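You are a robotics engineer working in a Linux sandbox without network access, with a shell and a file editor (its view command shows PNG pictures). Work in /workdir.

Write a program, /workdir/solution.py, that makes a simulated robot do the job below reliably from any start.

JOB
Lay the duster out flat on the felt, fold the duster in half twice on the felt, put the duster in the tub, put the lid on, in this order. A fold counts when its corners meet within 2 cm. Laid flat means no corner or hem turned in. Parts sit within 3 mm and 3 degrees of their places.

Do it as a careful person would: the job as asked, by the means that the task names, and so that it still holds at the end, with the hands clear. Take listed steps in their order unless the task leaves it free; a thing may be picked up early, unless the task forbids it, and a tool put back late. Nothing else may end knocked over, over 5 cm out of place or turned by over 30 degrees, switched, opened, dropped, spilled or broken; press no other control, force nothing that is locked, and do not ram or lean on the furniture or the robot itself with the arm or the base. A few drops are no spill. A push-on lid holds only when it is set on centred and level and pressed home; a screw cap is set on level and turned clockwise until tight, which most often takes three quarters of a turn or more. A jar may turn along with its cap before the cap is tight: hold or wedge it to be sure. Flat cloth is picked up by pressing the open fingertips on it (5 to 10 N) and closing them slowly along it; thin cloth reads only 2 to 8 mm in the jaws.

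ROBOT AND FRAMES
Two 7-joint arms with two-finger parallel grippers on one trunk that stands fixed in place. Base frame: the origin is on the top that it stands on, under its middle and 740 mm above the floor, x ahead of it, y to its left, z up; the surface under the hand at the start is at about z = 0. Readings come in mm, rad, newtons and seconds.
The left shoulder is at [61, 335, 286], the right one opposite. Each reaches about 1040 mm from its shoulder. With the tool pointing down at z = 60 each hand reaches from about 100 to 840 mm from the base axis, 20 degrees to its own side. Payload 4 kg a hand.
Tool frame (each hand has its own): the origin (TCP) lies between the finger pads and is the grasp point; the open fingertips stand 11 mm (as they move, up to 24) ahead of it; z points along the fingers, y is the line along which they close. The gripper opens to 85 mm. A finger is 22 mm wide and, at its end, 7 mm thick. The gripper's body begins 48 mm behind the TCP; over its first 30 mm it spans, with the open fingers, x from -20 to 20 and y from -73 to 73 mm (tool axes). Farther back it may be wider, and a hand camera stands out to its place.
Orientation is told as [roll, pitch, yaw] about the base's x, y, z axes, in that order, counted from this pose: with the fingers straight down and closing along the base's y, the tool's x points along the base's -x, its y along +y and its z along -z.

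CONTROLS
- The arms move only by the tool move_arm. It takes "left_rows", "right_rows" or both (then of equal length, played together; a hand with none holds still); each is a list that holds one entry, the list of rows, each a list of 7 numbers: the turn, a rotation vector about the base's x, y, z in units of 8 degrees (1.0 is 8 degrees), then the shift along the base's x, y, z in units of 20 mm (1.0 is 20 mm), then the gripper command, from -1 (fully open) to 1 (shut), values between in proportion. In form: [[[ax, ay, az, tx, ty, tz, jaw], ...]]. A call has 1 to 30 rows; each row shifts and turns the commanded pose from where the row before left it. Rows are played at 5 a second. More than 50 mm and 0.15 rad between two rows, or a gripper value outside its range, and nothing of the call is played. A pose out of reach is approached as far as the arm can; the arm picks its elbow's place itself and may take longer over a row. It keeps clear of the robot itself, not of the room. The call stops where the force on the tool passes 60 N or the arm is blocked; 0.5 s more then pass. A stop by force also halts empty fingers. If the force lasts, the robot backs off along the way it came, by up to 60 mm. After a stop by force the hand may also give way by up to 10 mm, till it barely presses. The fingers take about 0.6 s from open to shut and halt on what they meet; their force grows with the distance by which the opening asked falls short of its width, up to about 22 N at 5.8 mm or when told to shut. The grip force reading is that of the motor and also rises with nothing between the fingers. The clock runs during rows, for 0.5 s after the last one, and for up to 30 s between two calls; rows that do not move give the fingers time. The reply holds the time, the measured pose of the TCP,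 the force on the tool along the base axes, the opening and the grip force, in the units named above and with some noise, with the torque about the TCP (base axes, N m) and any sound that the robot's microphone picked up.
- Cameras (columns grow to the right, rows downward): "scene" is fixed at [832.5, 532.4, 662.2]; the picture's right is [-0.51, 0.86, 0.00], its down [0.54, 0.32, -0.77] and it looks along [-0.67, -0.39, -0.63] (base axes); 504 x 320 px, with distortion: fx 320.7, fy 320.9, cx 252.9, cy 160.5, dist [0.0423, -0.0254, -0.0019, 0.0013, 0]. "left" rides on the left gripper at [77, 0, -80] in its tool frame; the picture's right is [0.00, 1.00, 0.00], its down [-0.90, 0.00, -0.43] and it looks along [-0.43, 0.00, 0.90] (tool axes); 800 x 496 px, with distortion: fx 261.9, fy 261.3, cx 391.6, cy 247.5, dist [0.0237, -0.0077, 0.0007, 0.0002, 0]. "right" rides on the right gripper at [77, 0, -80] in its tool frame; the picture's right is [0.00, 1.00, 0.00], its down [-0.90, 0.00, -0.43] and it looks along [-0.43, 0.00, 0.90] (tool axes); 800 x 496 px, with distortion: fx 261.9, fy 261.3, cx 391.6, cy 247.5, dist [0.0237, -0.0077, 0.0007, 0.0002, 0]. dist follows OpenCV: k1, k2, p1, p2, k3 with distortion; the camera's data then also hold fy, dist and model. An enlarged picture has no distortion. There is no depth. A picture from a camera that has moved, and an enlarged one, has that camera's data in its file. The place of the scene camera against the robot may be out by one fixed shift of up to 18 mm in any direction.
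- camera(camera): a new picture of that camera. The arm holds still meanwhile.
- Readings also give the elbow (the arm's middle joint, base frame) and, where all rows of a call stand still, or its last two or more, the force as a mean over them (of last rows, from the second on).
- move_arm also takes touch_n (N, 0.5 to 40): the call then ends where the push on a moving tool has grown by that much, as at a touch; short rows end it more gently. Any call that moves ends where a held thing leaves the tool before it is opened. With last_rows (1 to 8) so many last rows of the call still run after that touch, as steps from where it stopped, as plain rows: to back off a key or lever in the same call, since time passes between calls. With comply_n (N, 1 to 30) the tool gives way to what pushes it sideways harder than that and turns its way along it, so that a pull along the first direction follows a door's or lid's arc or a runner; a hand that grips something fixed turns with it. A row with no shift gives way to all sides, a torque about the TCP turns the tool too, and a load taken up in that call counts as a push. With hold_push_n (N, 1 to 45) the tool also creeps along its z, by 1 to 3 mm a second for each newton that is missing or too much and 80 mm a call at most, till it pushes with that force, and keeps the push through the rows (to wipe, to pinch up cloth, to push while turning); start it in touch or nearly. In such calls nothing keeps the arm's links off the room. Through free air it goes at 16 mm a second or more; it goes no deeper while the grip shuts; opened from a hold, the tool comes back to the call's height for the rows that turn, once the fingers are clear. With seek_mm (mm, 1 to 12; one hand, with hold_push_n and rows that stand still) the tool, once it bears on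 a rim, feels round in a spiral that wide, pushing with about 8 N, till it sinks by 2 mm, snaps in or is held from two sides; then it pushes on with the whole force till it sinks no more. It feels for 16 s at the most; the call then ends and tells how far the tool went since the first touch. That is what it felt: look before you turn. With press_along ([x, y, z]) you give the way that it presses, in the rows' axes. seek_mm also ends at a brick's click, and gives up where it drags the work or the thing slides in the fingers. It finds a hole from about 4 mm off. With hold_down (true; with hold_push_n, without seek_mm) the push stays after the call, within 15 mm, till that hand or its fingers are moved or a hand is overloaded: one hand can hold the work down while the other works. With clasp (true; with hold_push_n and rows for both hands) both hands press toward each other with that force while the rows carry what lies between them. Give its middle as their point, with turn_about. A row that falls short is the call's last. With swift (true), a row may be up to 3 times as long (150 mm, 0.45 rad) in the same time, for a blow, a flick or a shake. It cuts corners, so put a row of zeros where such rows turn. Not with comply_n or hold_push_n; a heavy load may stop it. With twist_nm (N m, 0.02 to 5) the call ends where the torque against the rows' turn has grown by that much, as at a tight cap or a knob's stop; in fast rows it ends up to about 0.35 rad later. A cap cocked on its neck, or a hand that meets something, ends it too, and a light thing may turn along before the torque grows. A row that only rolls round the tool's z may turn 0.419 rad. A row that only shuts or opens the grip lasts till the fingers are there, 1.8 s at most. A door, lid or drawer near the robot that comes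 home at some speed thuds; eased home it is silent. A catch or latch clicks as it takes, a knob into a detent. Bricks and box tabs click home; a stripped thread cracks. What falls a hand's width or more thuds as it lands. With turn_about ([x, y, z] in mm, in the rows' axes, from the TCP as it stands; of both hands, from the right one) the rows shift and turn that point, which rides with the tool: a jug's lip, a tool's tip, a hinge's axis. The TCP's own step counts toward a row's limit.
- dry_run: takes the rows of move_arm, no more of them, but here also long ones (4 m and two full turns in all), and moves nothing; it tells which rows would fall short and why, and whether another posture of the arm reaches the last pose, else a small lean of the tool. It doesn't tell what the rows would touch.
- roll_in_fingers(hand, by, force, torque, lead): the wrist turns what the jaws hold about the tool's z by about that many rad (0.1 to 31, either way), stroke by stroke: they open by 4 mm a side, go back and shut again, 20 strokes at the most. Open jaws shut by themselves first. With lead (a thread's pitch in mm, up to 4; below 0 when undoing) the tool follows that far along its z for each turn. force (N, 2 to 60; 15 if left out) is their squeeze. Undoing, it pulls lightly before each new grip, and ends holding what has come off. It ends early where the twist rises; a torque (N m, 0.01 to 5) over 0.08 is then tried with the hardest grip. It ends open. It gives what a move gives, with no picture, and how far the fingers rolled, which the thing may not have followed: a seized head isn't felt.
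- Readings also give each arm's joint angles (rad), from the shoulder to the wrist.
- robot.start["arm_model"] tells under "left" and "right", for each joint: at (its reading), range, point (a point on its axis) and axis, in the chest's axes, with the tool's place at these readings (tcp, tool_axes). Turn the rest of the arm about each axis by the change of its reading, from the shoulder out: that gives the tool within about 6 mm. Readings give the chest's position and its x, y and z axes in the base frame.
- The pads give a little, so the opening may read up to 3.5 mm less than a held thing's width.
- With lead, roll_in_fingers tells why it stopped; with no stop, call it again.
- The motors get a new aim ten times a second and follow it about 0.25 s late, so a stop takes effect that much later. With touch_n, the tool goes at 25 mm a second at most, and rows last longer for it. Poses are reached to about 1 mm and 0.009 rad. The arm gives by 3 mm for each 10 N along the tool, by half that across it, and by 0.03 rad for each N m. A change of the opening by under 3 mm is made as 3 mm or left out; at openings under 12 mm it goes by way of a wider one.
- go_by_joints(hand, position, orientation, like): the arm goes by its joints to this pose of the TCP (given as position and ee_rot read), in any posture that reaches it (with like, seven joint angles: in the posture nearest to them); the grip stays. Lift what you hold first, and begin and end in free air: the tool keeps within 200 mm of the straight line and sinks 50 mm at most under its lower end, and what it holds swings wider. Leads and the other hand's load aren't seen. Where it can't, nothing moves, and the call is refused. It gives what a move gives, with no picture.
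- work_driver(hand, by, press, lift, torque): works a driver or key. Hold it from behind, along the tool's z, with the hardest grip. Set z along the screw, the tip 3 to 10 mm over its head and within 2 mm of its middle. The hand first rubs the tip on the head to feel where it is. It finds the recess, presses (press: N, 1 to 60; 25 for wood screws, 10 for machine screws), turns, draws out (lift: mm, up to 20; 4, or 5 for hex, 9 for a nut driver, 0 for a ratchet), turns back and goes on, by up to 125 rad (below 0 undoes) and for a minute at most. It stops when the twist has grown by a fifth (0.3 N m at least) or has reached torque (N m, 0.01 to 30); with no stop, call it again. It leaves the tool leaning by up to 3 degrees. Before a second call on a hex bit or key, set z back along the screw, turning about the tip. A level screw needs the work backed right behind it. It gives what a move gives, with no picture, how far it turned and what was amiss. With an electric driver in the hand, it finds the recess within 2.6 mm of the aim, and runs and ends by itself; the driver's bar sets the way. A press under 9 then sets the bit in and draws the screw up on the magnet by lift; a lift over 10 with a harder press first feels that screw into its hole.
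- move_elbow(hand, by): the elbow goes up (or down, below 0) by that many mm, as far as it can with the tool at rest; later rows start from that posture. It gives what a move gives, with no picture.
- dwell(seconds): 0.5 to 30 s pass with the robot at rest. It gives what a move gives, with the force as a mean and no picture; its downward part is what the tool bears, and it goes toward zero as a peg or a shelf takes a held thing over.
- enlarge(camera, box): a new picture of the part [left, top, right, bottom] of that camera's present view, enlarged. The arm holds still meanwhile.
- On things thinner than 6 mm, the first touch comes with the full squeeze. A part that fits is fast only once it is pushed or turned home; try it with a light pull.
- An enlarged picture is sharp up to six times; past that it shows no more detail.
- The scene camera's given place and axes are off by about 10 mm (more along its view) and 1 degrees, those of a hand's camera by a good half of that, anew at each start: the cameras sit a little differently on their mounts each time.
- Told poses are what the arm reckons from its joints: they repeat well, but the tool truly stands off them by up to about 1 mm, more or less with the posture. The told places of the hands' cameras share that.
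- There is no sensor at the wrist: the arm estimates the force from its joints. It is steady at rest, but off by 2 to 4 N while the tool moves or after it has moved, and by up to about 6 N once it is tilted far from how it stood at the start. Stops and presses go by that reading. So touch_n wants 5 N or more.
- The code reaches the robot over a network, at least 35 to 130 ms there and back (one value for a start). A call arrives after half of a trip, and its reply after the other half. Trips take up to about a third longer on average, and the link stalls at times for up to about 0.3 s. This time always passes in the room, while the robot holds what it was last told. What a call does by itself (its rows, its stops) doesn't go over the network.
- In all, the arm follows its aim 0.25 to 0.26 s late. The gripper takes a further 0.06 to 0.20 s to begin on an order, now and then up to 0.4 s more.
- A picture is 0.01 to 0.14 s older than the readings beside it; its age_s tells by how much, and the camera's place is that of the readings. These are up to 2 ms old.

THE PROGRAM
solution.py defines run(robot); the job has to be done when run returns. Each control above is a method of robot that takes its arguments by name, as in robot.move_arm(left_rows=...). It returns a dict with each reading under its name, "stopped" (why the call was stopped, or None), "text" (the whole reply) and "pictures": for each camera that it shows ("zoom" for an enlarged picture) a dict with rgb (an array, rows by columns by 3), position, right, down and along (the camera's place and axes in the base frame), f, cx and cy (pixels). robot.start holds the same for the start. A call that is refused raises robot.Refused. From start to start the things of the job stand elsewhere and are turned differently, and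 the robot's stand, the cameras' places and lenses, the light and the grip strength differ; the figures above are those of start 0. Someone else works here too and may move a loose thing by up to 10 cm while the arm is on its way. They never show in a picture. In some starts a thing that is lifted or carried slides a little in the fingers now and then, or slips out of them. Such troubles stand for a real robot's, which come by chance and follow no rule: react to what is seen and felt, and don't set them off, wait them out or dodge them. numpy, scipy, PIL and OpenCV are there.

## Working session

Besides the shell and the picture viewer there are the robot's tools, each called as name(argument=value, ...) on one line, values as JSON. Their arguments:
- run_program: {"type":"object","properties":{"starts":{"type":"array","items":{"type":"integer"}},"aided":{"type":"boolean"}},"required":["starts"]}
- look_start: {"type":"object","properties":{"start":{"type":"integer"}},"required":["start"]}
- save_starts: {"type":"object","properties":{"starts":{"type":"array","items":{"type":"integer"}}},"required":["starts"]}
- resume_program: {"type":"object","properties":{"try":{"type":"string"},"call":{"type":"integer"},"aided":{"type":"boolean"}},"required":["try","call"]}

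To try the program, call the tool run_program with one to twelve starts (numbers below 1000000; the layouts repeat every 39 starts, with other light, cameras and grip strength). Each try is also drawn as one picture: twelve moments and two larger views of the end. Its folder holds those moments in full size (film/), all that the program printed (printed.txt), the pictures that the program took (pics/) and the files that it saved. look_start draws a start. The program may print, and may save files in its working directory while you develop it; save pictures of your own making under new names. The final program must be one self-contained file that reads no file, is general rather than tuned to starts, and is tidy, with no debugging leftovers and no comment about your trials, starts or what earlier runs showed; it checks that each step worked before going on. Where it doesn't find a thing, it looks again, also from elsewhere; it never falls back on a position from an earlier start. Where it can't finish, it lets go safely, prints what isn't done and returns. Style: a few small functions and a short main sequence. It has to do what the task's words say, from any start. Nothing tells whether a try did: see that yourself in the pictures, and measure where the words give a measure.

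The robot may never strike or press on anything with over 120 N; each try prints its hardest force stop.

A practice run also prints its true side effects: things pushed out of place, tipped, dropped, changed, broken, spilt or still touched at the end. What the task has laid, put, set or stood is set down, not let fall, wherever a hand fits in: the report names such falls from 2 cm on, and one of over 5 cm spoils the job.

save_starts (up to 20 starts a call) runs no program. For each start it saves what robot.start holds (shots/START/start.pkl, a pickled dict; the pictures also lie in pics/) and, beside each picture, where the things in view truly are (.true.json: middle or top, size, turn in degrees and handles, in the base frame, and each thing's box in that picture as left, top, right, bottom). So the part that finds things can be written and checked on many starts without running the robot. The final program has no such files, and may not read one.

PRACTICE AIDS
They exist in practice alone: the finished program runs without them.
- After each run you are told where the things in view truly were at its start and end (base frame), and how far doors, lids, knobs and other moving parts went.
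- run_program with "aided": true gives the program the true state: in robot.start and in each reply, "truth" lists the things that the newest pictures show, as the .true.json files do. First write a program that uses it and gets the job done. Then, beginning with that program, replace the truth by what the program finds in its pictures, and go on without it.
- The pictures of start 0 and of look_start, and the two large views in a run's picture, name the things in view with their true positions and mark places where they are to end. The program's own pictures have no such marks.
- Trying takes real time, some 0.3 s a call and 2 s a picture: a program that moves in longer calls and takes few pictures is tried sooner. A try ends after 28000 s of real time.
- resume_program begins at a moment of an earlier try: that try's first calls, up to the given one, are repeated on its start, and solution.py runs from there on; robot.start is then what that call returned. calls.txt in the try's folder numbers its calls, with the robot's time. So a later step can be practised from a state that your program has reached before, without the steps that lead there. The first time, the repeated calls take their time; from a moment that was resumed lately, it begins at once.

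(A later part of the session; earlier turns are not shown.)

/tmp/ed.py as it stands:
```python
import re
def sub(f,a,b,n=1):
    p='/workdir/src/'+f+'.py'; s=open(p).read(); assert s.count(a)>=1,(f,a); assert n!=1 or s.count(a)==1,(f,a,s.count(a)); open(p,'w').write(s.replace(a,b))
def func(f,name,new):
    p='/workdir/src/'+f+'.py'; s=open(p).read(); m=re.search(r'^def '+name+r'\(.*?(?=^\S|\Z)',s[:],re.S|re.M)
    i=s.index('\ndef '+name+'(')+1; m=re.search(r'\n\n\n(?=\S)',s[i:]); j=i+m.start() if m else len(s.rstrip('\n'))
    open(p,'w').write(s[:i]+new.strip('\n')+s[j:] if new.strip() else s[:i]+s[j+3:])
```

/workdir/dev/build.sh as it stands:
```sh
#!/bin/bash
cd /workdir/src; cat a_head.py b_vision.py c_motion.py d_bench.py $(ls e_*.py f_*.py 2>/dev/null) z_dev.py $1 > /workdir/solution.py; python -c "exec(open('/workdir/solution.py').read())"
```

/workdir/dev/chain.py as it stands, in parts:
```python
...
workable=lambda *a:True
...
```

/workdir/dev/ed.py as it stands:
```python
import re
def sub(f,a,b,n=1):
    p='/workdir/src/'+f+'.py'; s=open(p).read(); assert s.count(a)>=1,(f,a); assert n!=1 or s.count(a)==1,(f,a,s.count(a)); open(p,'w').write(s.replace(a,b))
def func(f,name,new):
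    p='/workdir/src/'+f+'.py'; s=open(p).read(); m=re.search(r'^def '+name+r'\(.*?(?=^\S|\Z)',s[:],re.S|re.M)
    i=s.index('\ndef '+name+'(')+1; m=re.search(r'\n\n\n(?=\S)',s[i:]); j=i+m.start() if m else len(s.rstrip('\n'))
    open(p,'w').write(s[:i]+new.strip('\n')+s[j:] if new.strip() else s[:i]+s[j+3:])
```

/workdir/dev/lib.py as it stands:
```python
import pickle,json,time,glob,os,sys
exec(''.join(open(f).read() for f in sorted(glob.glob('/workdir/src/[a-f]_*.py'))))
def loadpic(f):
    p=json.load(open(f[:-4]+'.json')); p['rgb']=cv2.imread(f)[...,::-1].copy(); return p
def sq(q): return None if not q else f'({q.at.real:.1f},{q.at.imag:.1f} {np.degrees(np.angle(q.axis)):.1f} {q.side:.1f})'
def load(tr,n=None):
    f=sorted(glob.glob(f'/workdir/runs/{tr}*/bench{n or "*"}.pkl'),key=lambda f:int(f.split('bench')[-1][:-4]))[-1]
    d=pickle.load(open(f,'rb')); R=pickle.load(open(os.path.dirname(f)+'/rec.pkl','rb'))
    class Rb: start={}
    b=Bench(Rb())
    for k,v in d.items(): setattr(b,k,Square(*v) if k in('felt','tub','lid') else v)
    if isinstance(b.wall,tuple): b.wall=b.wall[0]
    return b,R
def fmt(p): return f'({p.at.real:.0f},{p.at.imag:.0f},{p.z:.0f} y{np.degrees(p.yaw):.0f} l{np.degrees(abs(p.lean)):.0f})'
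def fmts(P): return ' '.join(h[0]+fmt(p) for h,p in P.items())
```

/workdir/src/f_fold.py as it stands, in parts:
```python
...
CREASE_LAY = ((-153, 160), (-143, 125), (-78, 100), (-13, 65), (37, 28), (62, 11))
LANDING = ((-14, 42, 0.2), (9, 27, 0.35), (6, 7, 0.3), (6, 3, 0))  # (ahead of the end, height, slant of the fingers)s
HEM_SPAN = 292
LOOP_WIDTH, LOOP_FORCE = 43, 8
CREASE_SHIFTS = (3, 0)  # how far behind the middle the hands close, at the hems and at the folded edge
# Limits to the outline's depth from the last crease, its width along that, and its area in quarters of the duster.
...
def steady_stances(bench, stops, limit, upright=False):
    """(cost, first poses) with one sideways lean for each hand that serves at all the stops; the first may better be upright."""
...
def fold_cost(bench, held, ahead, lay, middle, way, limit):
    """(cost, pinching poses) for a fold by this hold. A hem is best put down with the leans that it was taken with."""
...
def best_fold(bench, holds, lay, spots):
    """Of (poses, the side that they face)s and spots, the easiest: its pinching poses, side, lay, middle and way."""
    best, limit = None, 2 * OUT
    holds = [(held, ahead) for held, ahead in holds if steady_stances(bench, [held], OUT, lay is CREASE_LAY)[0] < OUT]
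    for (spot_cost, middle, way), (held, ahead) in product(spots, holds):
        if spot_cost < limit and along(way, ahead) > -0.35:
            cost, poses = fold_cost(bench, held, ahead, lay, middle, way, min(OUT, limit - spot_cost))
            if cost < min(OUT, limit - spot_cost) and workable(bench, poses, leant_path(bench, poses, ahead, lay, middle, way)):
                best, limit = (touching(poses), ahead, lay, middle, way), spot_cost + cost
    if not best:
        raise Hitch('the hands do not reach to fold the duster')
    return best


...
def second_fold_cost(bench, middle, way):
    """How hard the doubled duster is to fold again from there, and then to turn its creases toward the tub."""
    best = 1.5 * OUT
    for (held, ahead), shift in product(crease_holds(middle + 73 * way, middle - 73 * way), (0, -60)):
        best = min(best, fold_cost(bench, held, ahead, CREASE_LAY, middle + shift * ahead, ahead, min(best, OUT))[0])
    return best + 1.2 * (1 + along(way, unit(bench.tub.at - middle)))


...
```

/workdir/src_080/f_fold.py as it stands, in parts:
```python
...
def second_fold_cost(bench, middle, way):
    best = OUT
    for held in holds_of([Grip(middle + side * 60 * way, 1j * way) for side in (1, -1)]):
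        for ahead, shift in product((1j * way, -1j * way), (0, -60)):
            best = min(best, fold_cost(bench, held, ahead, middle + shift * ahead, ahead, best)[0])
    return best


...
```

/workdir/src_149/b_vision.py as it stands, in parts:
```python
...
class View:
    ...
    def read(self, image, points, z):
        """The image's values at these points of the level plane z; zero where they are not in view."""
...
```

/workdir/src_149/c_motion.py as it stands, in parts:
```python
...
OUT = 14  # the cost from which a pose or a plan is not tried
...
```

```bash
cd /workdir; cp -r src src_150a; cat > /tmp/e2.py <<'EOF'
exec(open('/workdir/dev/ed.py').read())
sub('f_fold',"HEM_SPAN = 292\n","HEM_SPAN = 292\nFOLD_LIMIT = 1.75 * OUT  # a fold leaves few poses to choose from, so these may be harder\n")
sub('f_fold',"""    best, limit = None, 2 * OUT
    holds = [(held, ahead) for held, ahead in holds if steady_stances(bench, [held], OUT, lay is CREASE_LAY)[0] < OUT]""","""    best, limit = None, OUT + FOLD_LIMIT
    holds = [(held, ahead) for held, ahead in holds if steady_stances(bench, [held], FOLD_LIMIT, lay is CREASE_LAY)[1]]""")
sub('f_fold',"""            cost, poses = fold_cost(bench, held, ahead, lay, middle, way, min(OUT, limit - spot_cost))
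            if cost < min(OUT, limit - spot_cost) and workable(""","""            most = min(FOLD_LIMIT, limit - spot_cost)
            cost, poses = fold_cost(bench, held, ahead, lay, middle, way, most)
            if cost < most and workable(""")
sub('f_fold',"    best = 1.5 * OUT\n","    best = FOLD_LIMIT\n")
sub('f_fold',"middle + shift * ahead, ahead, min(best, OUT))[0])","middle + shift * ahead, ahead, best)[0])")
EOF
python /tmp/e2.py; bash dev/build.sh; timeout 150 python dev/chain.py 8 1 4 2 0 7
```

```text
8 f1 8.4+9.9 28s f2 3.1+9.4 6s turn 0 stow 2.5 right (423,-414,0 y-180 l2) (619,-823,14 y-174 l11)
1 f1 25.2+1.2 6s the hands do not reach to fold the duster
4 f1 1.5+0.6 9s f2 2.7+6.7 4s turn 0 stow 14.0 left (198,12,0 y-225 l2) (5,-214,14 y-225 l29)
2 f1 3.6+1.4 27s f2 2.7+2.2 5s turn 0 stow 3.6 left (449,350,0 y-210 l2) (844,470,14 y-269 l23)
0 f1 5.1+2.4 19s f2 10.3+0.3 4s turn 30 stow 8.1 right (212,-10,0 y-30 l2) (605,166,14 y-277 l9)
7 f1 4.9+3.0 11s f2 3.1+1.5 4s turn 0 stow 3.6 left (427,348,0 y-120 l2) (818,509,14 y-261 l14)
```

```bash
cd /workdir; grep -v "^\[[0-9]*\]   \(locate\|pinched\|tried\|wipe\)" runs/149_start238/log.txt | cut -c1-200 | head -90
```

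```text
[20] 12 elbow left [-4.1, 325.9, 702.0]
[25] 16 elbow left [129.2, 179.0, 672.2]
[56] #1 n27 t37 area 0.243 open 0.26 7
[68] 29 dry right row 9: the arm would meet the robot's body; short by 42.0 mm
[72] 30 dry right row 9: the arm would meet the robot's body; short by 42.0 mm
[91]   move V3 doubt 10.9 l(322,519,0 y-226 l0) -> l(209,272,2 y-180 l28) 33.6s
[102] 32 LONG move_arm 16.4
[200] #2 n46 t86 area 0.401 open 0.41 6
[205] 48 dry left  row 16: the arm would meet the robot's body; short by 42.0 m
[208] 49 dry left  row 20: the arm would meet the robot's body; short by 39.0 m
[212] 50 dry right row 15: the arm would meet the robot's body; short by 16.0 m
[224]   move V3 doubt 10.2 l(310,-18,0 y-343 l0) -> l(374,106,2 y-270 l0) 23.9s
[232] 54 LONG move_arm 14.6
[234] 55 elbow left [245.0, 185.9, 635.0]
[279] 62 elbow left [8.0, 406.0, 697.0]
[330] #3 n70 t134 area 0.424 open 0.45 6
[340] 71 dry left  row 20: the arm would meet the robot's body; short by 4.0 mm
[340] 71 dry right row 3: the arm would meet the robot's body; short by 23.0 mm
[344]   move V3 doubt 4.7 peel l(358,86,0 y-239 l0) r(83,138,0 y-161 l0) -> l(349,224,2 y-227 l7) r(69,218,2 y-150 l21) 14.1s
[381] 79 STOP row 4 (right hand): the held thing left the tool; the commanded pose is now the measured 
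[399] hitch: the pinch did not hold ['flatten', 'spread', 'try_hold', 'try_hold'] 82
[399] HITCH 82 the pinch did not hold
[409] #4 n90 t165 area 0.442 open 0.46 6
[416] 91 dry left  row 19: the arm would meet the robot's body; short by 5.0 mm
[416] 91 dry right row 13: the arm would meet the robot's body; short by 16.0 m
[417]   move V3 doubt 5.0 peel l(371,96,0 y-230 l0) r(82,142,0 y20 l0) -> l(355,223,2 y-220 l0) r(63,220,2 y30 l14) 8.6s
[424] 95 elbow right [136.0, -82.1, 616.9]
[488]   stretch 0 277->284 1.5 1.5
[544] #5 n116 t213 area 0.574 open 0.59 [(91, 8), (28, 38), (119, -1), (101, -1)]
[552] 117 dry right row 13: the arm would meet the robot's body; short by 13.0 m
[555]   move V3 doubt 6.4 l(386,248,0 y-227 l0) r(15,212,0 y-75 l14) -> l(395,209,2 y-236 l0) r(23,233,2 y-84 l28) 10.8s
[610]   stretch 0 343->350 2.5 1.5
[671] #6 n140 t261 area 0.539 open 0.55 [(93, 8), (45, 20), (126, 0), (86, 6)]
[676] 141 dry right row 15: the arm would meet the robot's body; short by 11.0 m
[682] 142 dry right row 16: the arm would meet the robot's body; short by 11.0 m
[691] 143 dry left  row 11: the arm would meet the robot's body; short by 23.0 m
[691] 143 dry right row 11: the arm would meet the robot's body; short by 11.0 m
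[693] 144 dry right row 15: the arm would meet the robot's body; short by 11.0 m
[698] 145 dry right row 15: the arm would meet the robot's body; short by 10.0 m
[704] 146 dry left  row 16: the arm would meet the robot's body; short by 42.0 m
[704] 146 dry right row 14: the arm would meet the robot's body; short by 4.0 mm
[708] 147 dry left  row 16: the arm would meet the robot's body; short by 42.0 m
[716] 149 dry right row 21: the arm would meet the robot's body; short by 36.0 m
[717]   move V3 doubt 7.7 l(382,234,0 y-82 l0) r(16,251,0 y-89 l34) -> l(392,214,2 y-81 l0) r(26,228,2 y-89 l28) 46.1s
[783]   stretch 0 332->339 2.5 2.1
[831] #7 n169 t310 area 0.542 open 0.56 [(92, 9), (53, 15), (122, 1), (87, 1)]
[842]   move V3 doubt 7.0 peel l(359,207,0 y-252 l0) r(32,226,0 y-86 l28) -> l(372,209,2 y-253 l0) r(46,233,2 y-87 l34) 11.9s
[853] 174 touch row 5 (right hand):
[880] 178 touch row 5 (right hand):
[911] hitch: the pinch did not hold ['flatten', 'spread', 'try_hold', 'try_hold'] 183
[911] HITCH 183 the pinch did not hold
[920] #8 n191 t355 area 0.540 open 0.55 [(91, 9), (42, 26), (97, 4), (92, 5)]
[930] 192 dry right row 15: the arm would meet the robot's body; short by 6.0 mm
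[936] 193 dry right row 14: the arm would meet the robot's body; short by 10.0 m
[941]   move V3 doubt 7.4 peel l(358,219,0 y-254 l0) r(41,227,0 y29 l7) -> l(368,229,2 y-250 l0) r(51,213,2 y34 l7) 20.8s
[949] 198 elbow right [53.9, -40.9, 591.9]
[971] 202 STOP row 2 (left hand): the held thing left the tool; the commanded pose is now the measured o
[1017]   stretch 0 286->294 2.1 2.1
[1067] #9 n224 t421 area 0.489 open 0.51 [(98, 6), (39, 22), (55, 20)]
[1069] 225 dry right row 14: the arm would meet the robot's body; short by 8.0 mm
[1072] 226 dry right row 15: the arm would meet the robot's body; short by 10.0 m
[1073]   move V3 doubt 7.4 peel r(233,96,0 y-209 l0) l(379,245,0 y-245 l0) -> r(315,3,2 y-169 l0) l(330,211,2 y-205 l7) 6.7s
[1080] 230 elbow right [127.9, -95.2, 628.0]
[1109] 235 dry left  row 6: the arm would meet the other arm; short by 46.0 mm an
[1109] 235 dry right row 7: the arm would meet the robot's body; short by 6.0 mm 
[1109] hitch: there is no way to lay the duster from this hold ['fold_and_stow', 'flatten', 'spread', 'hang'] 235
[1109] HITCH 235 there is no way to lay the duster from this hold
[1123] #10 n243 t451 area 0.482 open 0.49 [(121, 2), (60, 2), (93, 5), (66, 13)]
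[1125]   move V3 doubt 5.3 peel l(382,239,0 y-239 l0) r(57,202,0 y33 l0) -> l(373,229,2 y-243 l0) r(46,213,2 y30 l7) 2.7s
[1133] 247 elbow right [112.6, -43.9, 590.1]
[1170]   stretch 0 309->317 2.1 1.5
[1217] #11 n267 t499 area 0.474 open 0.49 [(94, 7), (38, 28), (50, 22)]
[1223] 268 dry left  row 14: the arm would meet the robot's body; short by 11.0 m
[1223] 268 dry right row 12: the arm would meet the robot's body; short by 23.0 m
[1228] 269 dry left  row 16: the arm would meet the other arm; short by 47.0 mm a
[1228] 269 dry right row 16: the arm would meet the other arm; short by 19.0 mm a
[1234] 270 dry left  row 12: the arm would meet the robot's body; short by 5.0 mm
[1234] 270 dry right row 12: the arm would meet the robot's body; short by 23.0 m
[1240] 271 dry left  row 13: the arm would meet the other arm; short by 45.0 mm a
[1240] 271 dry right row 13: the arm would meet the other arm; short by 19.0 mm a
[1245] 272 dry left  row 16: the arm would meet the other arm; short by 45.0 mm a
[1245] 272 dry right row 16: the arm would meet the other arm; short by 19.0 mm a
[1252] 273 dry left  row 13: the arm would meet the robot's body; short by 10.0 m
[1252] 273 dry right row 10: the arm would meet the robot's body; short by 5.0 mm
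[1260] 274 dry left  row 12: the arm would meet the robot's body; short by 5.0 mm
[1260] 274 dry right row 11: the arm would meet the robot's body; short by 4.0 mm
[1264] 275 dry left  row 13: the arm would meet the other arm; short by 45.0 mm a
[1264] 275 dry right row 13: the arm would meet the other arm; short by 17.0 mm a
[1266] 276 dry left  row 12: the arm would meet the robot's body; short by 5.0 mm
[1272] 277 dry right row 15: the arm would meet the robot's body; short by 3.0 mm
```

```bash
cd /workdir; grep -h -E "EXC|REFUSED" runs/14[5-9]_*/log.txt | grep -v "time limit" | cut -c1-260 | head -20; sed -n 110,209p src/c_motion.py; cat dev/mock.py | head -60
```

```text
            goals = {**now, **stop}
            count = max(max(distance(a, b) / step, (abs(b.yaw - a.yaw) + abs(b.lean - a.lean)) / turn)
                        for a, b in zip(now.values(), goals.values()))
            for hand in now:
                poses = [between(now[hand], goals[hand], share) for share in np.linspace(0, 1, int(count) + 2)]
                places = np.array([xyz(*backed_off(pose, TCP_TO_TIP)[:2]) for pose in poses])
                turns = [(attitude(b) * attitude(a).inv()).as_rotvec(degrees=True) for a, b in zip(poses, poses[1:])]
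                rows.setdefault(hand, []).extend(
                    np.r_[t / 8, shift / 20, 1 - 2 * self.jaws[hand] / OPEN].tolist() for t, shift in zip(turns, np.diff(places, axis=0)))
            now = goals
        return rows

    def can_follow(self, path, later=False):
        """Whether no row of the path would fall short; of a path for later, the way to its start is not judged."""
        for coarse in (1, 2, 4, 8):
            rows, approach = (self.rows(stops, 120 * coarse, 0.5 * coarse) for stops in (path, path[:1]))
            if max(map(len, rows.values())) <= 30:
                break
        try:
            reply = self.robot.dry_run(**{hand + '_rows': [some] for hand, some in rows.items()})
        except self.robot.Refused:
            return False
        short = [int(row) for key in reply if 'fall short' in key for row in re.findall(r'\d+', reply[key].split('(')[0])]
        return max(short, default=0) < (max(map(len, approach.values())) if later else 1)

    def play(self, rows, **options):
        """Plays the rows; tells why they were stopped, if they were."""
        for first in range(0, max(map(len, rows.values())), 30):
            try:
                self.state = self.robot.move_arm(**{hand + '_rows': [some[first:first + 30]] for hand, some in rows.items()}, **options)
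            except self.robot.Refused as refusal:
                return f'refused: {refusal}'
            if self.state['stopped']:
                return self.state['stopped']

    def follow(self, path, step=40):
        """Follows the path to its end; cloth that only settles in the fingers does not end it."""
        holders = [hand for hand in HANDS if self.holds(hand)]
        stopped = self.play(self.rows(path, step, 0.14))
        if not all(map(self.holds, holders)):
            raise Hitch('the duster slipped out of the fingers')
        if stopped and holders and 'left the tool' in stopped:
            hand = holders[0]
            now, stops = self.pose(hand), [stop[hand] for stop in path if hand in stop]
            detours = [distance(a, now) + distance(now, b) - distance(a, b) for a, b in zip(stops, stops[1:])] + [10]
            return self.follow(path[(np.argmin(detours) + 1) % len(detours):], step)
        for hand, goal in path[-1].items():
            pose = self.pose(hand)
            if stopped or abs(pose.at - goal.at) > 8 or abs(pose.z - goal.z) > 15 or abs(pose.yaw - goal.yaw) > 0.1:
                raise Hitch(f'the {hand} hand did not get there: {stopped}')

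    def feel(self, path, step, force):
        """Follows the path until a hand feels this force; tells whether it did."""
        return bool(self.play(self.rows(path, step, 0.14), touch_n=force))

    def rise(self, hands, by):
        self.play(self.rows([raised(self.poses(hands), by)], 25, 0.14))

    def set_jaws(self, hands, opening):
        self.jaws.update({hand: opening for hand in hands})
        self.play({hand: [[0] * 6 + [1 - 2 * opening / OPEN]] * 2 for hand in hands})

    def rub(self, shifts, opening, force, settle):
        """Slowly sets the jaws while each hand shifts as given; with a force, the fingertips press down meanwhile."""
        change = max(abs(self.jaws[hand] - opening) for hand in shifts)
        rows, count = {}, int(change // 4.5) + 1 if change else 8
        for hand, shift in shifts.items():
            widths = np.r_[[self.jaws[hand]] * settle, np.linspace(self.jaws[hand], opening, count + 1)[1:], [opening] * 2]
            steps = np.r_[[0] * settle, [shift / count] * count, 0, 0] + 0.12 * (-1) ** np.arange(len(widths))
            rows[hand] = [[0, 0, 0, s.real / 20, s.imag / 20, 0, 1 - 2 * w / OPEN] for s, w in zip(steps + 0j, widths)]
            self.jaws[hand] = opening
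        self.play(rows, **{'hold_push_n': force} if force else {})

    def right_elbows(self, hands):
        for hand in hands:
            wrist = backed_off(self.pose(hand), WRIST_TO_TIP).at
            elbow = complex(*self.state[hand + '_elbow'][:2])
            if abs(along(elbow - SHOULDER[hand], 1j * unit(wrist - SHOULDER[hand]))) > 90:
                try:
                    self.state = self.robot.move_elbow(hand=hand, by=150)
                except self.robot.Refused:
                    pass


def air_way(hand, start, goal, height, swing):
    """Up to the height, across and down. Across is straight, or a swing round the shoulder at this share of the reach."""
    a, b = (pose._replace(z=max(pose.z, height)) for pose in (start, goal))
    way = [between(a, b, share) for share in np.linspace(0, 1, 4)]
    if swing:
        arc = np.exp(np.linspace(np.log(a.at - SHOULDER[hand]), np.log(b.at - SHOULDER[hand]), 4)) * [1, swing, swing, 1]
        way = [pose._replace(at=SHOULDER[hand] + at) for pose, at in zip(way, arc)]
    return way + [goal]


def air_paths(now, goals):
    """Paths through the air, the plainest first: the hands together, then one after the other."""
    for orders in ([None], list(permutations(goals)) * (len(goals) > 1)):
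        for swings, height, order in product(product((0, 1, 0.65), repeat=len(goals)), (130, 300), orders):
            legs = {hand: air_way(hand, now[hand], goals[hand], height, swing) for hand, swing in zip(goals, swings)}
            yield [{hand: pose} for hand in order for pose in legs[hand]] if order else [dict(zip(legs, stop)) for stop in zip(*legs.values())]
# kinematic stand-in robot with a painted table, to catch plain errors
import os,pickle,json,sys,numpy as np,cv2
from scipy.spatial.transform import Rotation as R
class Mock:
    class Refused(Exception): pass
    def __init__(s,n):
        s.start=pickle.load(open(f'/workdir/shots/{n}/start.pkl','rb')); s.st=dict(s.start); s.T={t['name']:t for t in json.load(open(f'/workdir/shots/{n}/pics/000_scene.true.json'))['things']}
        c=complex(*s.T['duster']['centre'][:2]); s.cloth=c+np.array([90,40+70j,-90+30j,-60-60j,30-70j]); s.lays=0; s.T={k:dict(v) for k,v in s.T.items()}
    def paint(s,p):
        H,W=p['rgb'].shape[:2]; v,u=np.mgrid[:H,:W]; d=((u-p['cx'])/p['f'])[...,None]*p['right']+((v-p['cy'])/p['f'])[...,None]*p['down']+p['along']
        def at(z): t=(z-p['position'][2])/np.minimum(d[...,2],-1e-3); return p['position'][0]+t*d[...,0]+1j*(p['position'][1]+t*d[...,1])
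        def loc(n,z): t=s.T[n]; return (at(z)-complex(*t.get('top',t.get('centre'))[:2]))*np.exp(-1j*np.radians(t['yaw']))
        box=lambda q,h:(abs(q.real)<h)&(abs(q.imag)<h)
        im=np.zeros((H,W,3),np.uint8)+np.uint8([70,50,40]); q=loc('felt',0); im[(q.imag>-225)&(q.imag<540)&(abs(q.real)<800)]=200,165,113; im[box(q,210)]=98,99,100
        a=at(2); m=np.ones((H,W),bool)
        for i in range(len(s.cloth)): m&=((a-s.cloth[i-1])/(s.cloth[i]-s.cloth[i-1])).imag>0
        im[m]=200,165,80; im[box(loc('tub lid',s.T['tub lid'].get('z',10)),96)]=50,150,140
        if 'z' not in s.T['tub lid']: im[box(loc('tub',50),95)]=225,225,222
        p=dict(p,rgb=cv2.GaussianBlur(im,(0,0),0.8)); p.pop('dist',None); return p
    def cam(s,c):
        p=dict(s.start['pictures'][c])
        if c!='scene':
            M=R.from_euler('xyz',s.st[c+'_ee_rot']).as_matrix()@np.diag([-1,1,-1])
            p.update(position=s.st[c+'_position']+M@[77,0,-80],right=M@[0,1,0],down=M@[-.9023,0,-.431],along=M@[-.431,0,.9023])
        return p
    def camera(s,camera): return {'pictures':{camera:s.paint(s.cam(camera))}}
    def enlarge(s,camera,box):
        p=s.cam(camera); k=800/(box[2]-box[0]); p.update(f=p['f']*k,fy=p['f']*k,cx=(p['cx']-box[0])*k,cy=(p['cy']-box[1])*k); return {'pictures':{'zoom':s.paint(p)}}
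    def dry_run(s,**k): return {}
    def move_elbow(s,**k): return s.st
    def dwell(s,**k):
        s.st=dict(s.st,t=s.st['t']+30); s.n=getattr(s,'n',0)+1
        if s.n>int(os.environ.get('N',3)): raise SystemError('enough')
        return s.st
    def move_arm(s,**k):
        s.st=st=dict(s.st); stop='touch_n' in k and len(k)==3 and st['left_position'][2]>200
        for h,sh,sg in (('left',61+335j,-1),('right',61-335j,1)):
            for r in k.get(h+'_rows',[[]])[0][:2 if stop else 99]:
                assert len(r)==7 and np.linalg.norm(r[3:6])*20<=50 and np.linalg.norm(r[:3])*np.radians(8)<=0.15 and abs(r[6])<=1,r
                st[h+'_position']=np.array(st[h+'_position'])+20*np.array(r[3:6]); rot=R.from_rotvec(np.radians(8)*np.array(r[:3]))*R.from_euler('xyz',st[h+'_ee_rot']); st[h+'_ee_rot']=rot.as_euler('xyz')
                was=st[h+'_opening']; st[h+'_opening']=max((1-r[6])*42.5,4.5); st[h+'_gripper_force']=20; st[h+'_contact_force']=[0,0,0]
                if was<5<st[h+'_opening'] and h==[x for x in ('left','right') if x+'_rows' in k][0]: s.lays+=1; s.laid()
            p=st[h+'_position']; b=np.angle(complex(*p[:2])-sh); j=list(st[h+'_joint angles']); j[6]=sg*np.angle(np.exp(1j*(st[h+'_ee_rot'][2]-b+np.pi))); st[h+'_joint angles']=j; st[h+'_elbow']=[sh.real,sh.imag,700]
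        st['stopped']='touch' if stop else None; return st
    def laid(s):
        f=s.T['felt']; c=complex(*f['top'][:2]); a=np.exp(1j*np.radians(f['yaw'])); sqr=np.array([1+1j,-1+1j,-1-1j,1-1j])
        shapes=[np.array([200,-20+90j,-200,-20-90j]),np.array([148+148j,-148+148j,-148-100j,-100-148j,148-148j]),148.5*sqr,148.5*sqr.real+74j*sqr.imag,74*sqr]
        s.cloth=c+a*(-40+shapes[min(s.lays-1,4)])
if __name__=='__main__':
    g={}; exec(compile(open('/workdir/solution.py').read(),'solution.py','exec'),g)
    import os; os.chdir('/tmp')
    for n in sys.argv[1:]: print('== start',n); g['run'](Mock(int(n)))
```

```bash
cd /workdir; cat src/b_vision.py; grep -h "  packet" runs/14[6-9]_*/printed.txt | wc -l; for f in runs/14[7-9]_*/log.txt; do grep -h -B1 "  packet" $f | grep -v "^--" | paste - - | sed -E 's/.*(len [0-9]+ wid [0-9]+ area [0-9.]+).*packet ([01]).*(SPREAD [0-9]+.*)/\2 \1 \3/' ; done | grep "^[01] " | sort -k9,9n | cut -c1-140
```

```text
# ---------------------------------------------------------------- pictures

class View:
    """A picture with its camera's geometry; `mount` corrects the camera's told place and axes."""

    def __init__(self, picture, mount=np.zeros(6)):
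        self.picture, self.mount = picture, mount
        self.rgb = np.asarray(picture['rgb'], np.float32)
        self.red, self.blue, self.light = tones(self.rgb)
        self.wood = (abs(self.red) < 0.08) & (abs(self.blue) < 0.1) & (self.light > -0.35)
        self.warm = ((self.red > -0.13) | (self.rgb[..., 0] > 240)) & (self.red < 0.15) & (self.light > -1.6)

    def frame(self, mount):
        told = np.array([self.picture[k] for k in ('right', 'down', 'along')], float)
        axes = Rotation.from_rotvec(mount[3:] / 1000).as_matrix() @ told
        return np.array(self.picture['position']) + mount[:3] @ told, axes

    def eye(self):
        """The place on the table under the camera, and the camera's height."""
        x, y, z = self.frame(self.mount)[0]
        return complex(x, y), z

    def rays(self, points, z):
        place, axes = self.frame(self.mount)
        return (xyz(points, z) - place) @ axes.T

    def landing(self, rays, z, mount):
        place, axes = self.frame(mount)
        ways = rays @ axes
        hits = place + ways * ((z - place[2]) / ways[:, 2])[:, None]
        return hits[:, 0] + 1j * hits[:, 1]

    def read(self, image, points, z):
        """The image's values at these points of the level plane z; zero where they are not in view."""
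        lens, rays = self.picture, self.rays(points, z)
        x, y = (rays[..., i] / np.maximum(rays[..., 2], 1) for i in (0, 1))
        k1, k2, p1, p2 = lens.get('dist', np.zeros(5))[:4]
        r2 = x * x + y * y
        radial = 1 + k1 * r2 + k2 * r2 * r2
        u = lens['cx'] + lens['f'] * (x * radial + 2 * p1 * x * y + p2 * (r2 + 2 * x * x))
        v = lens['cy'] + lens.get('fy', lens['f']) * (y * radial + 2 * p2 * x * y + p1 * (r2 + 2 * y * y))
        u[r2 > 3.5] = -9
        return cv2.remap(np.float32(image), np.float32(u), np.float32(v), cv2.INTER_LINEAR)

    def shows(self, kind):
        """Which pixels have that thing's colour."""
        if kind.name == 'lid':
            return self.red < -0.35
        grey = (abs(self.red + 0.19) < 0.08) & (abs(self.blue - 0.36) < 0.14)
        if kind is FELT:
            return grey & (abs(self.light + 0.5) < 0.4)
        return grey & (self.light > 0) | (kind is FULL_TUB) & self.warm & (self.blue < -0.16)


def tones(rgb):
    """Log redness, blueness and lightness of each pixel, counted from those of the wooden top."""
    log = np.log(cv2.GaussianBlur(rgb, (0, 0), 0.7) + 4)
    tone = np.dstack([log[..., 0] - log[..., 1], log[..., 2] - log[..., 1], log[..., 1]])
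    sample, wood = tone[::4, ::4].reshape(-1, 3), np.array([0.19, -0.37, 5.1])
    for spread in (0.15, 0.1, 0.07):
        like = sample[(abs(sample - wood) < [spread, spread, 0.4]).all(1)]
        if len(like) > 100:
            wood = np.median(like, 0)
    return np.moveaxis(tone - wood.astype(np.float32), -1, 0)


def search(views, kind, around, radius):
    """The square of that kind that fits the views best, to some mm, or None."""
    step = 6
    points = grid(around, radius + kind.side * 0.7, step)
    votes = sum(view.read(view.shows(kind) - (1.0 * view.wood if kind is FELT else 0.5 * ~view.shows(kind)), points, kind.top)
                for view in views)
    size, box = len(points), round(kind.side / step) | 1
    middle, found = (size - 1) / 2, []
    for degrees in range(0, 90, 2):
        turned = cv2.warpAffine(votes, cv2.getRotationMatrix2D((middle, middle), degrees, 1), (size, size))
        inner, outer = (cv2.boxFilter(turned, -1, (n, n), normalize=False, borderType=cv2.BORDER_CONSTANT)
                        for n in (box, box + 8))
        _, score, _, (col, row) = cv2.minMaxLoc(2 * inner - outer)
        axis = np.exp(1j * np.radians(degrees))
        found.append((score, Square(around + axis * step * complex(col - middle, row - middle), axis, kind.side)))
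    score, square = max(found, key=lambda entry: entry[0])
    return square if score > 0.3 * box * box else None


def edge_rays(view, kind, square, span):
    """Camera rays to the colour edges near the square's sides, and the side that each belongs to."""
    offsets = np.arange(-span - 2, span + 2.1, 0.5)
    sides = np.repeat(QUARTERS, 40)
    feet = square.side * (0.5 + 1j * np.tile(np.linspace(-0.46, 0.46, 40), 4))
    points = square.at + square.axis * sides[:, None] * (feet[:, None] + offsets)
    profile = view.read(view.rgb @ np.float32(kind.edge_colour), points, kind.top)
    in_view = view.read(view.light > -1.2, points, kind.top)[:, :len(offsets) // 2 + 4].min(1) > 0.9
    slope = gaussian_filter1d(profile, 1.5, axis=1, order=1)
    rows, peak = np.arange(len(feet)), slope[:, 3:-3].argmax(1) + 3
    before, top, after = (slope[rows, peak + k] for k in (-1, 0, 1))
    shift = 0.5 * np.clip((before - after) / np.minimum(2 * (before - 2 * top + after), -1e-6), -1, 1)
    good = in_view & (top > 3)
    return view.rays(points[rows, peak] + square.axis * sides * shift, kind.top)[good], sides[good]


def refine(views, kind, square, calibrate=False):
    """Fits the square to its edges: with its apparent size, or else with the camera's mount. None if unseen."""
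    for span in (16, 7, 3):
        edges = [edge_rays(view, kind, square, span) for view in views]

        def misses(x):
            mount = x[3:] if calibrate else views[0].mount
            side = kind.side if calibrate else x[3]
            gaps = [along(view.landing(rays, kind.top, mount) - complex(*x[:2]), sides * np.exp(1j * x[2])) - side / 2
                    for view, (rays, sides) in zip(views, edges)]
            softened = np.arcsinh(np.concatenate(gaps) * 9 / span) * span / 9
            return np.r_[softened, x[3:] / 8 if calibrate else (side - kind.side) / 20]

        start = [square.at.real, square.at.imag, np.angle(square.axis), *(views[0].mount if calibrate else [square.side])]
        fit = least_squares(misses, start, x_scale='jac')
        square = Square(complex(*fit.x[:2]), np.exp(1j * fit.x[2]), kind.side if calibrate else fit.x[3])
        for view in views if calibrate else ():
            view.mount = fit.x[3:]
    return square if (abs(fit.fun) < 0.6).sum() > 50 * len(views) else None


def locate(view, kind, around, radius):
    """The square of that kind near that place, as exactly as the view shows it, or None."""
    rough = search([view], kind, around, radius)
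    return rough and (refine([view], kind, rough) or rough)


def strayed(view, kind, square):
    """Whether the view shows much of that thing beside the place where it should be."""
    points = grid(square.at, kind.side / 2 + 100, 5, square.axis)
    seen = view.read(view.shows(kind), points, 0) * view.read(view.shows(kind), points, kind.top)
    return seen[outside(square, points) > 12].sum() * 5 ** 2 > 1000


def duster_ring(views, around, radius, step, felt, tub):
    """The duster's outline on the table as points 2 mm apart, anticlockwise, or None."""
    points = grid(around, radius, step)
    limit = np.where(outside(felt, points) < -3 * step, 0.03, -0.16)
    mask = np.zeros(points.shape, bool)
    for view in views:
        mask |= (view.read(view.blue, points, 2) < limit) & (view.read(view.warm, points, 2) > 0.5)
    if tub:
        mask &= outside(tub, points) > 0
    return ring_of(mask, points, step)


def ring_of(mask, points, step):
    """The outline of the largest patch in a mask over these points."""
    mask = cv2.morphologyEx(np.uint8(mask), cv2.MORPH_OPEN, np.ones((2, 2) if step > 3 else (3, 3)))
    mask = cv2.morphologyEx(mask, cv2.MORPH_CLOSE, cv2.getStructuringElement(cv2.MORPH_ELLIPSE, (round(8 / step) | 1,) * 2))
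    contours = cv2.findContours(mask, cv2.RETR_EXTERNAL, cv2.CHAIN_APPROX_NONE)[0]
    contour = max(contours, key=cv2.contourArea, default=None)
    if contour is None or cv2.contourArea(contour) * step ** 2 < 3000:
        return None
    ring = gaussian_filter1d(points[contour[:, 0, 1], contour[:, 0, 0]], 1, mode='wrap')
    ring = ring if area(ring) > 0 else ring[::-1]
    way = np.cumsum(abs(ring - np.roll(ring, 1)))
    return np.interp(np.arange(0, way[-1], 2), way, ring, period=way[-1])


def area(ring):
    return (np.conj(ring) * np.roll(ring, -1)).imag.sum() / 2


def corners_of(ring):
    """The outline's jutting corners in their order; blunt is how much of the tip is missing."""
    turn = np.angle((np.roll(ring, -12) - ring) / (ring - np.roll(ring, 12)))
    corners = []
    for index in np.flatnonzero((turn > 0.5) & (turn == maximum_filter1d(turn, 19, mode='wrap'))):
        near = np.roll(ring, -index)
        before, after = near[-13:-5].mean(), near[6:14].mean()
        back, forth = unit(near[-23:-15].mean() - before), unit(near[16:24].mean() - after)
        angle = np.angle(back / forth) % (2 * np.pi)
        if 0.2 < angle < 2.7:
            inward = unit(back + forth)
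            tip = min(near[np.arange(-8, 9)], key=lambda point: along(point, inward))
            corners.append(Corner(tip, inward, angle, along(tip - crossing(before, back, after, forth), inward), index))
    return corners


def sides_of(ring, corners):
    """(corner, next corner, how far the outline between them strays from straight) all round."""
    for a, b in zip(corners, corners[1:] + corners[:1]):
        if a is not b:
            points = np.roll(ring, -a.index)[:(b.index - a.index) % len(ring)]
            yield a, b, abs(along(points - a.at, 1j * unit(b.at - a.at))).max()


def quad_of(ring):
    """Where the lines along the four sides of a roughly oblong outline meet, anticlockwise, a longest side first."""
    box = cv2.boxPoints(cv2.minAreaRect(np.float32(np.c_[ring.real, ring.imag]))) @ [1, 1j]
    ends = sorted(np.argmin(abs(ring - corner)) for corner in box)
    lines = []
    for first, last in zip(ends, ends[1:] + [ends[0] + len(ring)]):
        stretch = np.take(ring, np.linspace(first, last + 1, 40).astype(int), mode='wrap')
        lines.append((stretch[5:20].mean(), stretch[20:35].mean() - stretch[5:20].mean()))
    quad = np.array([crossing(*lines[k - 1], *lines[k]) for k in range(4)])
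    return np.roll(quad, -np.argmax(abs(np.roll(quad, -1) - quad)))


def crossing(point, way, other_point, other_way):
    return point + way * along(other_point - point, 1j * other_way) / (along(way, 1j * other_way) or 1e-9)


def still_there(view, ring, slack):
    """Whether the duster's outline, where the view looks down on it steeply, is still where the ring has it."""
    outward, (foot, height) = -1j * unit(np.roll(ring, -3) - np.roll(ring, 3)), view.eye()
    points = ring + outward * np.array([[-slack], [slack]])
    inner, outer = view.read(view.blue, points, 2) < [[0.03], [-0.16]]
    clear = (view.read(view.light > -1, points, 2).min(0) > 0.9) & (abs(ring - foot) < 1.1 * height)
    return ((~inner | outer) & clear).sum() <= 0.3 * clear.sum() + 5


def depths_in(ring, points):
    outline = np.float32(np.c_[ring.real, ring.imag])
    return np.reshape([cv2.pointPolygonTest(outline, (at.real, at.imag), True) for at in points.ravel()], points.shape)


def lifted(view, ring):
    """Whether much of the duster shows far outside the ring, as when it hangs on a finger."""
    points = grid(view.eye()[0], 220, 4)
    cloth = points[(view.read(view.blue, points, 2) < -0.16) & (view.read(view.warm, points, 2) > 0.5)]
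    return (depths_in(ring, cloth) < -25).sum() * 4 ** 2 > 2900


def shadow_depth(view, ring, corner, inward, sideways):
    """By what share the duster is darker than its surroundings in the darkest places, 16 to 60 mm inward of this corner."""
    points = corner + inward * np.arange(-10, 100)[:, None] + sideways * np.arange(-10, 80)
    light, cloth = np.log(view.read(view.rgb[..., :2].sum(2), points, 2) + 1), 1.0 * (depths_in(ring, points) > 3)
    fine, coarse = (gaussian_filter(light * cloth, blur) / (gaussian_filter(cloth, blur) + 1e-9) for blur in (2, 8))
    return np.percentile(((coarse - fine) * cloth)[26:70, 10:50], 98.5)

43
1 len 152 wid 156 area 1.022 SPREAD 12 [(-7, 0), (-1, -4), (3, 3), (5, 1)]
1 len 153 wid 153 area 1.008 SPREAD 12 [(-6, 3), (2, -1), (6, -1), (-2, -2)]
1 len 153 wid 155 area 1.016 SPREAD 13 [(-7, 1), (0, 1), (2, 0), (5, -2)]
0 len 150 wid 158 area 1.005 SPREAD 14 [(-9, 2), (2, -8), (4, 6), (3, 0)]
0 len 155 wid 158 area 1.032 SPREAD 14 [(-9, 4), (2, -5), (4, 0), (4, 2)]
1 len 152 wid 154 area 1.015 SPREAD 15 [(-2, -3), (-1, 2), (9, -1), (-6, 2)]
1 len 153 wid 154 area 1.021 SPREAD 15 [(-9, 2), (-1, -3), (6, 4), (5, -2)]
0 len 149 wid 167 area 0.927 SPREAD 17 [(8, 1), (-3, 2), (-9, 2), (4, -5)]
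0 len 157 wid 157 area 1.035 SPREAD 17 [(-5, -1), (5, -2), (6, -4), (-6, 8)]
1 len 152 wid 154 area 1.019 SPREAD 17 [(-9, 6), (1, 2), (4, -2), (4, -6)]
1 len 154 wid 158 area 0.986 SPREAD 17 [(-11, 0), (6, 2), (1, 2), (5, -3)]
1 len 155 wid 156 area 1.034 SPREAD 18 [(0, 2), (9, -5), (-3, 8), (-6, -5)]
1 len 157 wid 152 area 1.004 SPREAD 18 [(-7, 7), (1, -4), (3, -9), (3, 6)]
0 len 148 wid 162 area 0.987 SPREAD 19 [(-9, 2), (8, -7), (-1, -6), (1, 11)]
0 len 149 wid 159 area 0.973 SPREAD 20 [(-2, 4), (7, -2), (8, 1), (-12, -3)]
0 len 154 wid 162 area 1.052 SPREAD 21 [(-4, 2), (0, -5), (8, -7), (-5, 9)]
1 len 152 wid 154 area 1.016 SPREAD 21 [(-12, 6), (1, -3), (7, -3), (5, 0)]
0 len 156 wid 159 area 1.040 SPREAD 22 [(-14, 6), (2, -6), (8, 2), (4, -3)]
0 len 158 wid 159 area 1.063 SPREAD 22 [(-10, 2), (6, -12), (11, 4), (-6, 6)]
1 len 153 wid 152 area 1.000 SPREAD 22 [(-15, -1), (2, 0), (7, 3), (7, -2)]
0 len 156 wid 152 area 1.038 SPREAD 25 [(-14, 3), (3, 1), (10, -3), (2, -1)]
0 len 156 wid 161 area 1.046 SPREAD 25 [(2, -1), (3, -15), (-5, 5), (-1, 11)]
0 len 156 wid 160 area 1.044 SPREAD 26 [(2, -13), (4, -2), (4, 5), (-11, 10)]
0 len 155 wid 159 area 1.034 SPREAD 29 [(-15, 9), (3, -12), (6, -10), (6, 12)]
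0 len 169 wid 174 area 1.113 SPREAD 29 [(-10, -11), (2, -15), (1, 14), (7, 12)]
0 len 156 wid 159 area 1.046 SPREAD 31 [(-13, -16), (5, -1), (10, 3), (-2, 14)]
0 len 156 wid 171 area 1.093 SPREAD 31 [(-5, -11), (6, -14), (5, 11), (-6, 14)]
0 len 161 wid 152 area 1.074 SPREAD 31 [(-4, -9), (20, 4), (-10, 2), (-5, 2)]
0 len 163 wid 159 area 1.083 SPREAD 31 [(-6, 2), (18, -13), (-7, 4), (-4, 8)]
0 len 163 wid 166 area 1.052 SPREAD 34 [(-2, -4), (15, -15), (-5, 8), (-7, 11)]
1 len 156 wid 156 area 1.023 SPREAD 34 [(-20, 1), (9, -1), (13, -6), (-3, 7)]
0 len 161 wid 160 area 1.056 SPREAD 35 [(-3, 3), (16, -18), (-6, 9), (-7, 5)]
0 len 163 wid 160 area 1.066 SPREAD 36 [(-15, -19), (20, -9), (-2, 15), (-2, 14)]
0 len 154 wid 172 area 1.078 SPREAD 37 [(-16, -14), (12, -8), (15, 1), (-11, 21)]
1 len 154 wid 156 area 1.015 SPREAD 38 [(1, -2), (7, -4), (14, 0), (-23, 6)]
0 len 162 wid 162 area 1.025 SPREAD 42 [(-2, 0), (16, -21), (-6, 15), (-7, 6)]
0 len 154 wid 176 area 1.079 SPREAD 43 [(-7, -23), (19, -12), (-7, 15), (-5, 20)]
1 len 156 wid 153 area 1.002 SPREAD 44 [(-26, 6), (13, -8), (16, -7), (-3, 9)]
0 len 158 wid 162 area 1.040 SPREAD 47 [(-3, 4), (14, -29), (-3, 15), (-9, 10)]
0 len 167 wid 159 area 1.058 SPREAD 47 [(-16, 8), (26, -13), (0, 3), (-9, 2)]
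0 len 156 wid 176 area 1.124 SPREAD 48 [(-9, 23), (9, -5), (5, -23), (-5, 5)]
0 len 162 wid 184 area 1.146 SPREAD 58 [(6, -25), (19, -13), (-2, 12), (-23, 26)]
```

```bash
cd /workdir; for f in runs/14[5-9]_*/log.txt; do grep -h -E "  packet 1|neat\?|tubbed" $f | sed -E 's/^\[[0-9]+\] +//' | cut -c1-120 | sed "s|^|$(basename $(dirname $f)) |"; done
```

```text
147_start158 packet 1 s2F7 SPREAD 12 [(-7, 0), (-1, -4), (3, 3), (5, 1)]
147_start158 neat? 1 n253 151x148 fill 0.96 out -5 rim -19.7 [4, 1, 3, 7, 4, 4]
147_start158 tubbed 1 SPREAD 4
147_start168 packet 1 s1F11 SPREAD 21 [(-12, 6), (1, -3), (7, -3), (5, 0)]
147_start168 neat? 1 n479 152x147 fill 0.96 out -12 rim -22.1 [8, 10, 6, 4, 5, 11]
147_start168 tubbed 1 SPREAD 9
147_start174 packet 1 s3F7 SPREAD 15 [(-9, 2), (-1, -3), (6, 4), (5, -2)]
147_start174 neat? 1 n446 152x147 fill 0.95 out -4 rim -10.8 [6, 5, 11, 3, 10, 7]
147_start174 tubbed 1 SPREAD 8
147_start177 packet 1 s0F11 SPREAD 22 [(-15, -1), (2, 0), (7, 3), (7, -2)]
147_start177 neat? 1 n450 151x151 fill 0.95 out -1 rim -7.4 [5, 9, 11, 13, 10, 14]
147_start177 tubbed 1 SPREAD 11
148_start202 packet 1 s0 SPREAD 17 [(-11, 0), (6, 2), (1, 2), (5, -3)]
148_start202 neat? 1 n325 148x154 fill 0.93 out 0 rim -6.2 [12, 15, 15, 12, 8, 10]
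148_start202 tubbed 1 SPREAD 15
148_start210 packet 1 s1 SPREAD 44 [(-26, 6), (13, -8), (16, -7), (-3, 9)]
148_start210 neat? 0 n426 161x149 fill 0.94 out -8 rim -13.3 [1, 21, 6, 19, 20, 20]
148_start210 tubbed 0 SPREAD 20
148_start210 packet 1 s0 SPREAD 38 [(1, -2), (7, -4), (14, 0), (-23, 6)]
148_start210 neat? 1 n652 151x152 fill 0.94 out -3 rim -10.2 [23, 19, 11, 2, 13, 23]
148_start210 tubbed 1 SPREAD 16
148_start225 packet 1 s1 SPREAD 18 [(0, 2), (9, -5), (-3, 8), (-6, -5)]
148_start225 neat? 0 n399 159x150 fill 0.93 out -2 rim -10.3 [21, 16, 17, 21, 11, 23]
148_start225 tubbed 0 SPREAD 22
149_start241 packet 1 s2L0.6 SPREAD 12 [(-6, 3), (2, -1), (6, -1), (-2, -2)]
149_start241 neat? 1 n430 149x152 fill 0.94 out -4 rim -11.5 [11, 12, 7, 6, 10, 13]
149_start241 tubbed 1 SPREAD 10
149_start243 packet 1 s0L0.6 SPREAD 34 [(-20, 1), (9, -1), (13, -6), (-3, 7)]
149_start243 neat? 0 n690 159x152 fill 0.91 out -6 rim -8.0 [15, 8, 24, 9, 15, 23]
149_start243 tubbed 0 SPREAD 24
149_start251 packet 1 s0L0.0 SPREAD 15 [(-2, -3), (-1, 2), (9, -1), (-6, 2)]
149_start251 neat? 1 n247 148x151 fill 0.93 out -2 rim -9.4 [7, 5, 3, 4, 6, 4]
149_start251 tubbed 1 SPREAD 5
149_start264 packet 1 s0L0.6 SPREAD 18 [(-7, 7), (1, -4), (3, -9), (3, 6)]
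149_start264 packet 1 s1L0.0 SPREAD 17 [(-9, 6), (1, 2), (4, -2), (4, -6)]
149_start264 neat? 1 n730 153x152 fill 0.94 out -1 rim -7.9 [25, 13, 11, 9, 18, 21]
149_start264 tubbed 1 SPREAD 20
149_start270 packet 1 s1L0.0 SPREAD 13 [(-7, 1), (0, 1), (2, 0), (5, -2)]
149_start270 neat? 1 n569 148x151 fill 0.96 out -3 rim -8.6 [14, 3, 13, 3, 14, 13]
149_start270 tubbed 1 SPREAD 6
```

```bash
cd /workdir; grep -n -A14 "packet 1 s0L0.6" runs/149_start264/log.txt | cut -c1-230; grep -l "tub has been moved" runs/1[0-4]*/log.txt; for f in $(grep -l "tub has been moved" runs/1[0-3]*/log.txt runs/14[0-8]*/log.txt); do echo $f; grep -B8 -A12 "HITCH.*tub has been moved" $f | grep -E "folded\?|packet|HITCH" | cut -c1-200; done; cat runs/149_start251/calls.txt | sed -n '215,250p' | cut -c1-140; grep -n -E "packet|stow plan|folded" runs/149_start251/log.txt runs/147_start158/log.txt | cut -c1-200
```

```text
168:[2267]   packet 1 s0L0.6 SPREAD 18 [(-7, 7), (1, -4), (3, -9), (3, 6)]
169-[2272]   stow plan 2.9 left (358,278,0 y-120 l14) (541,434,30 y-256 l6) (815,477,14 y-256 l11)
170-[2299]   pinched n 535 [('l', 4.0, (3.8), 10.4)]
171-[2334] hitch: the tub has been moved ['run', 'fold_and_stow', 'stow', 'stow'] 538
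172-[2334] HITCH 538 the tub has been moved
173-[2357] 548 elbow left [148.9, 353.0, 696.0]
174-[2361] #26 n552 t1012 area 0.232 open 0.24 [(89, 2), (128, 3), (85, 1), (98, 3)]
175-[2361]   folded? 148 0 n552 len 149 wid 167 area 0.927 way 105 [14, 6, 11, 8, 9, 17] [(81, -33), (81, -22), (81, -16), (87, -28)]
176-[2361]   packet 0 s0L0.6 SPREAD 17 [(8, 1), (-3, 2), (-9, 2), (4, -5)]
177-[2362]   move V3 doubt 10.3 peel l(572,347,0 y-148 l0) -> l(516,116,2 y-165 l0) 0.3s
178-[2384]   pinched n 558 [('l', 2.4, (3.0), 7.3)]
179-[2389]   tried [[('l', 2.0)]]
180-[2424]   wipe [('l', 2.0, '(516,117,3 y-165 l1)')]
181-[2439] #27 n569 t1046 area 0.366 open 0.38 6
182-[2442]   move V3 doubt 1.5 l(482,344,0 y-143 l0) r(431,116,0 y-56 l0) -> l(450,482,2 y-176 l0) r(284,318,2 y-89 l0) 2.0s
runs/149_start264/log.txt
215 373.7 s move_arm
216 374.9 s move_arm
217 375.0 s camera
218 379.1 s move_arm
219 379.2 s dry_run
220 383.0 s move_arm
221 384.3 s move_arm
222 385.5 s move_arm
223 386.6 s dwell
224 386.8 s dry_run
225 390.4 s move_arm
226 390.6 s enlarge
227 390.9 s enlarge
228 391.2 s dry_run
229 394.6 s move_arm
230 394.8 s enlarge
231 395.1 s dry_run
232 401.2 s move_arm
233 403.0 s move_elbow
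234 403.1 s camera
235 404.4 s move_arm
236 406.0 s move_arm
237 410.0 s move_arm
238 416.1 s move_arm
239 416.2 s camera
240 419.5 s move_arm
241 422.7 s move_arm
242 424.1 s move_arm
243 425.5 s move_arm
244 426.6 s dwell
245 426.9 s dry_run
246 429.9 s move_arm
247 430.0 s enlarge
248 430.4 s dry_run
249 430.6 s dry_run
250 430.9 s dry_run
runs/149_start251/log.txt:71:[935]   folded? 297 1 n204 len 152 wid 303 area 1.982 way -167 [289, 5, 284, 14, 294, 279] [(-147, -73), (-136, -82), (143, -73), (147, -70)]
runs/149_start251/log.txt:82:[1040]   folded? 148 1 n226 len 152 wid 154 area 1.015 way 75 [10, 17, 11, 5, 12, 8] [(-72, -65), (-72, -61), (-70, -76), (-68, -64)]
runs/149_start251/log.txt:83:[1040]   packet 1 s0L0.0 SPREAD 15 [(-2, -3), (-1, 2), (9, -1), (-6, 2)]
runs/149_start251/log.txt:84:[1046]   stow plan 3.3 right (175,106,0 y30 l7) (310,199,30 y-82 l12) (587,213,14 y-82 l14)
runs/147_start158/log.txt:40:[664]   folded? 297 1 n154 len 147 wid 303 area 1.951 way 5 [6, 287, 14, 292, 286, 293] [(-149, -47), (-145, -61), (140, -82), (142, -83)]
runs/147_start158/log.txt:49:[833]   folded? 297 1 n184 len 147 wid 304 area 1.944 way 5 [6, 290, 7, 291, 294, 287] [(-155, -49), (-153, -55), (132, -86), (136, -86)]
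runs/147_start158/log.txt:59:[997]   folded? 297 1 n215 len 149 wid 301 area 1.960 way 5 [6, 289, 5, 288, 291, 286] [(-154, -51), (-152, -56), (132, -89), (134, -88)]
runs/147_start158/log.txt:66:[1192]   folded? 148 1 n233 len 152 wid 156 area 1.022 way 105 [8, 8, 5, 13, 10, 9] [(63, -70), (67, -76), (67, -64), (70, -73)]
runs/147_start158/log.txt:67:[1192]   packet 1 s2F7 SPREAD 12 [(-7, 0), (-1, -4), (3, 3), (5, 1)]
runs/147_start158/log.txt:68:[1198]   stow plan 3.6 left (450,354,0 y-210 l2) (568,444,30 y-270 l16) (844,469,14 y-270 l23)
```

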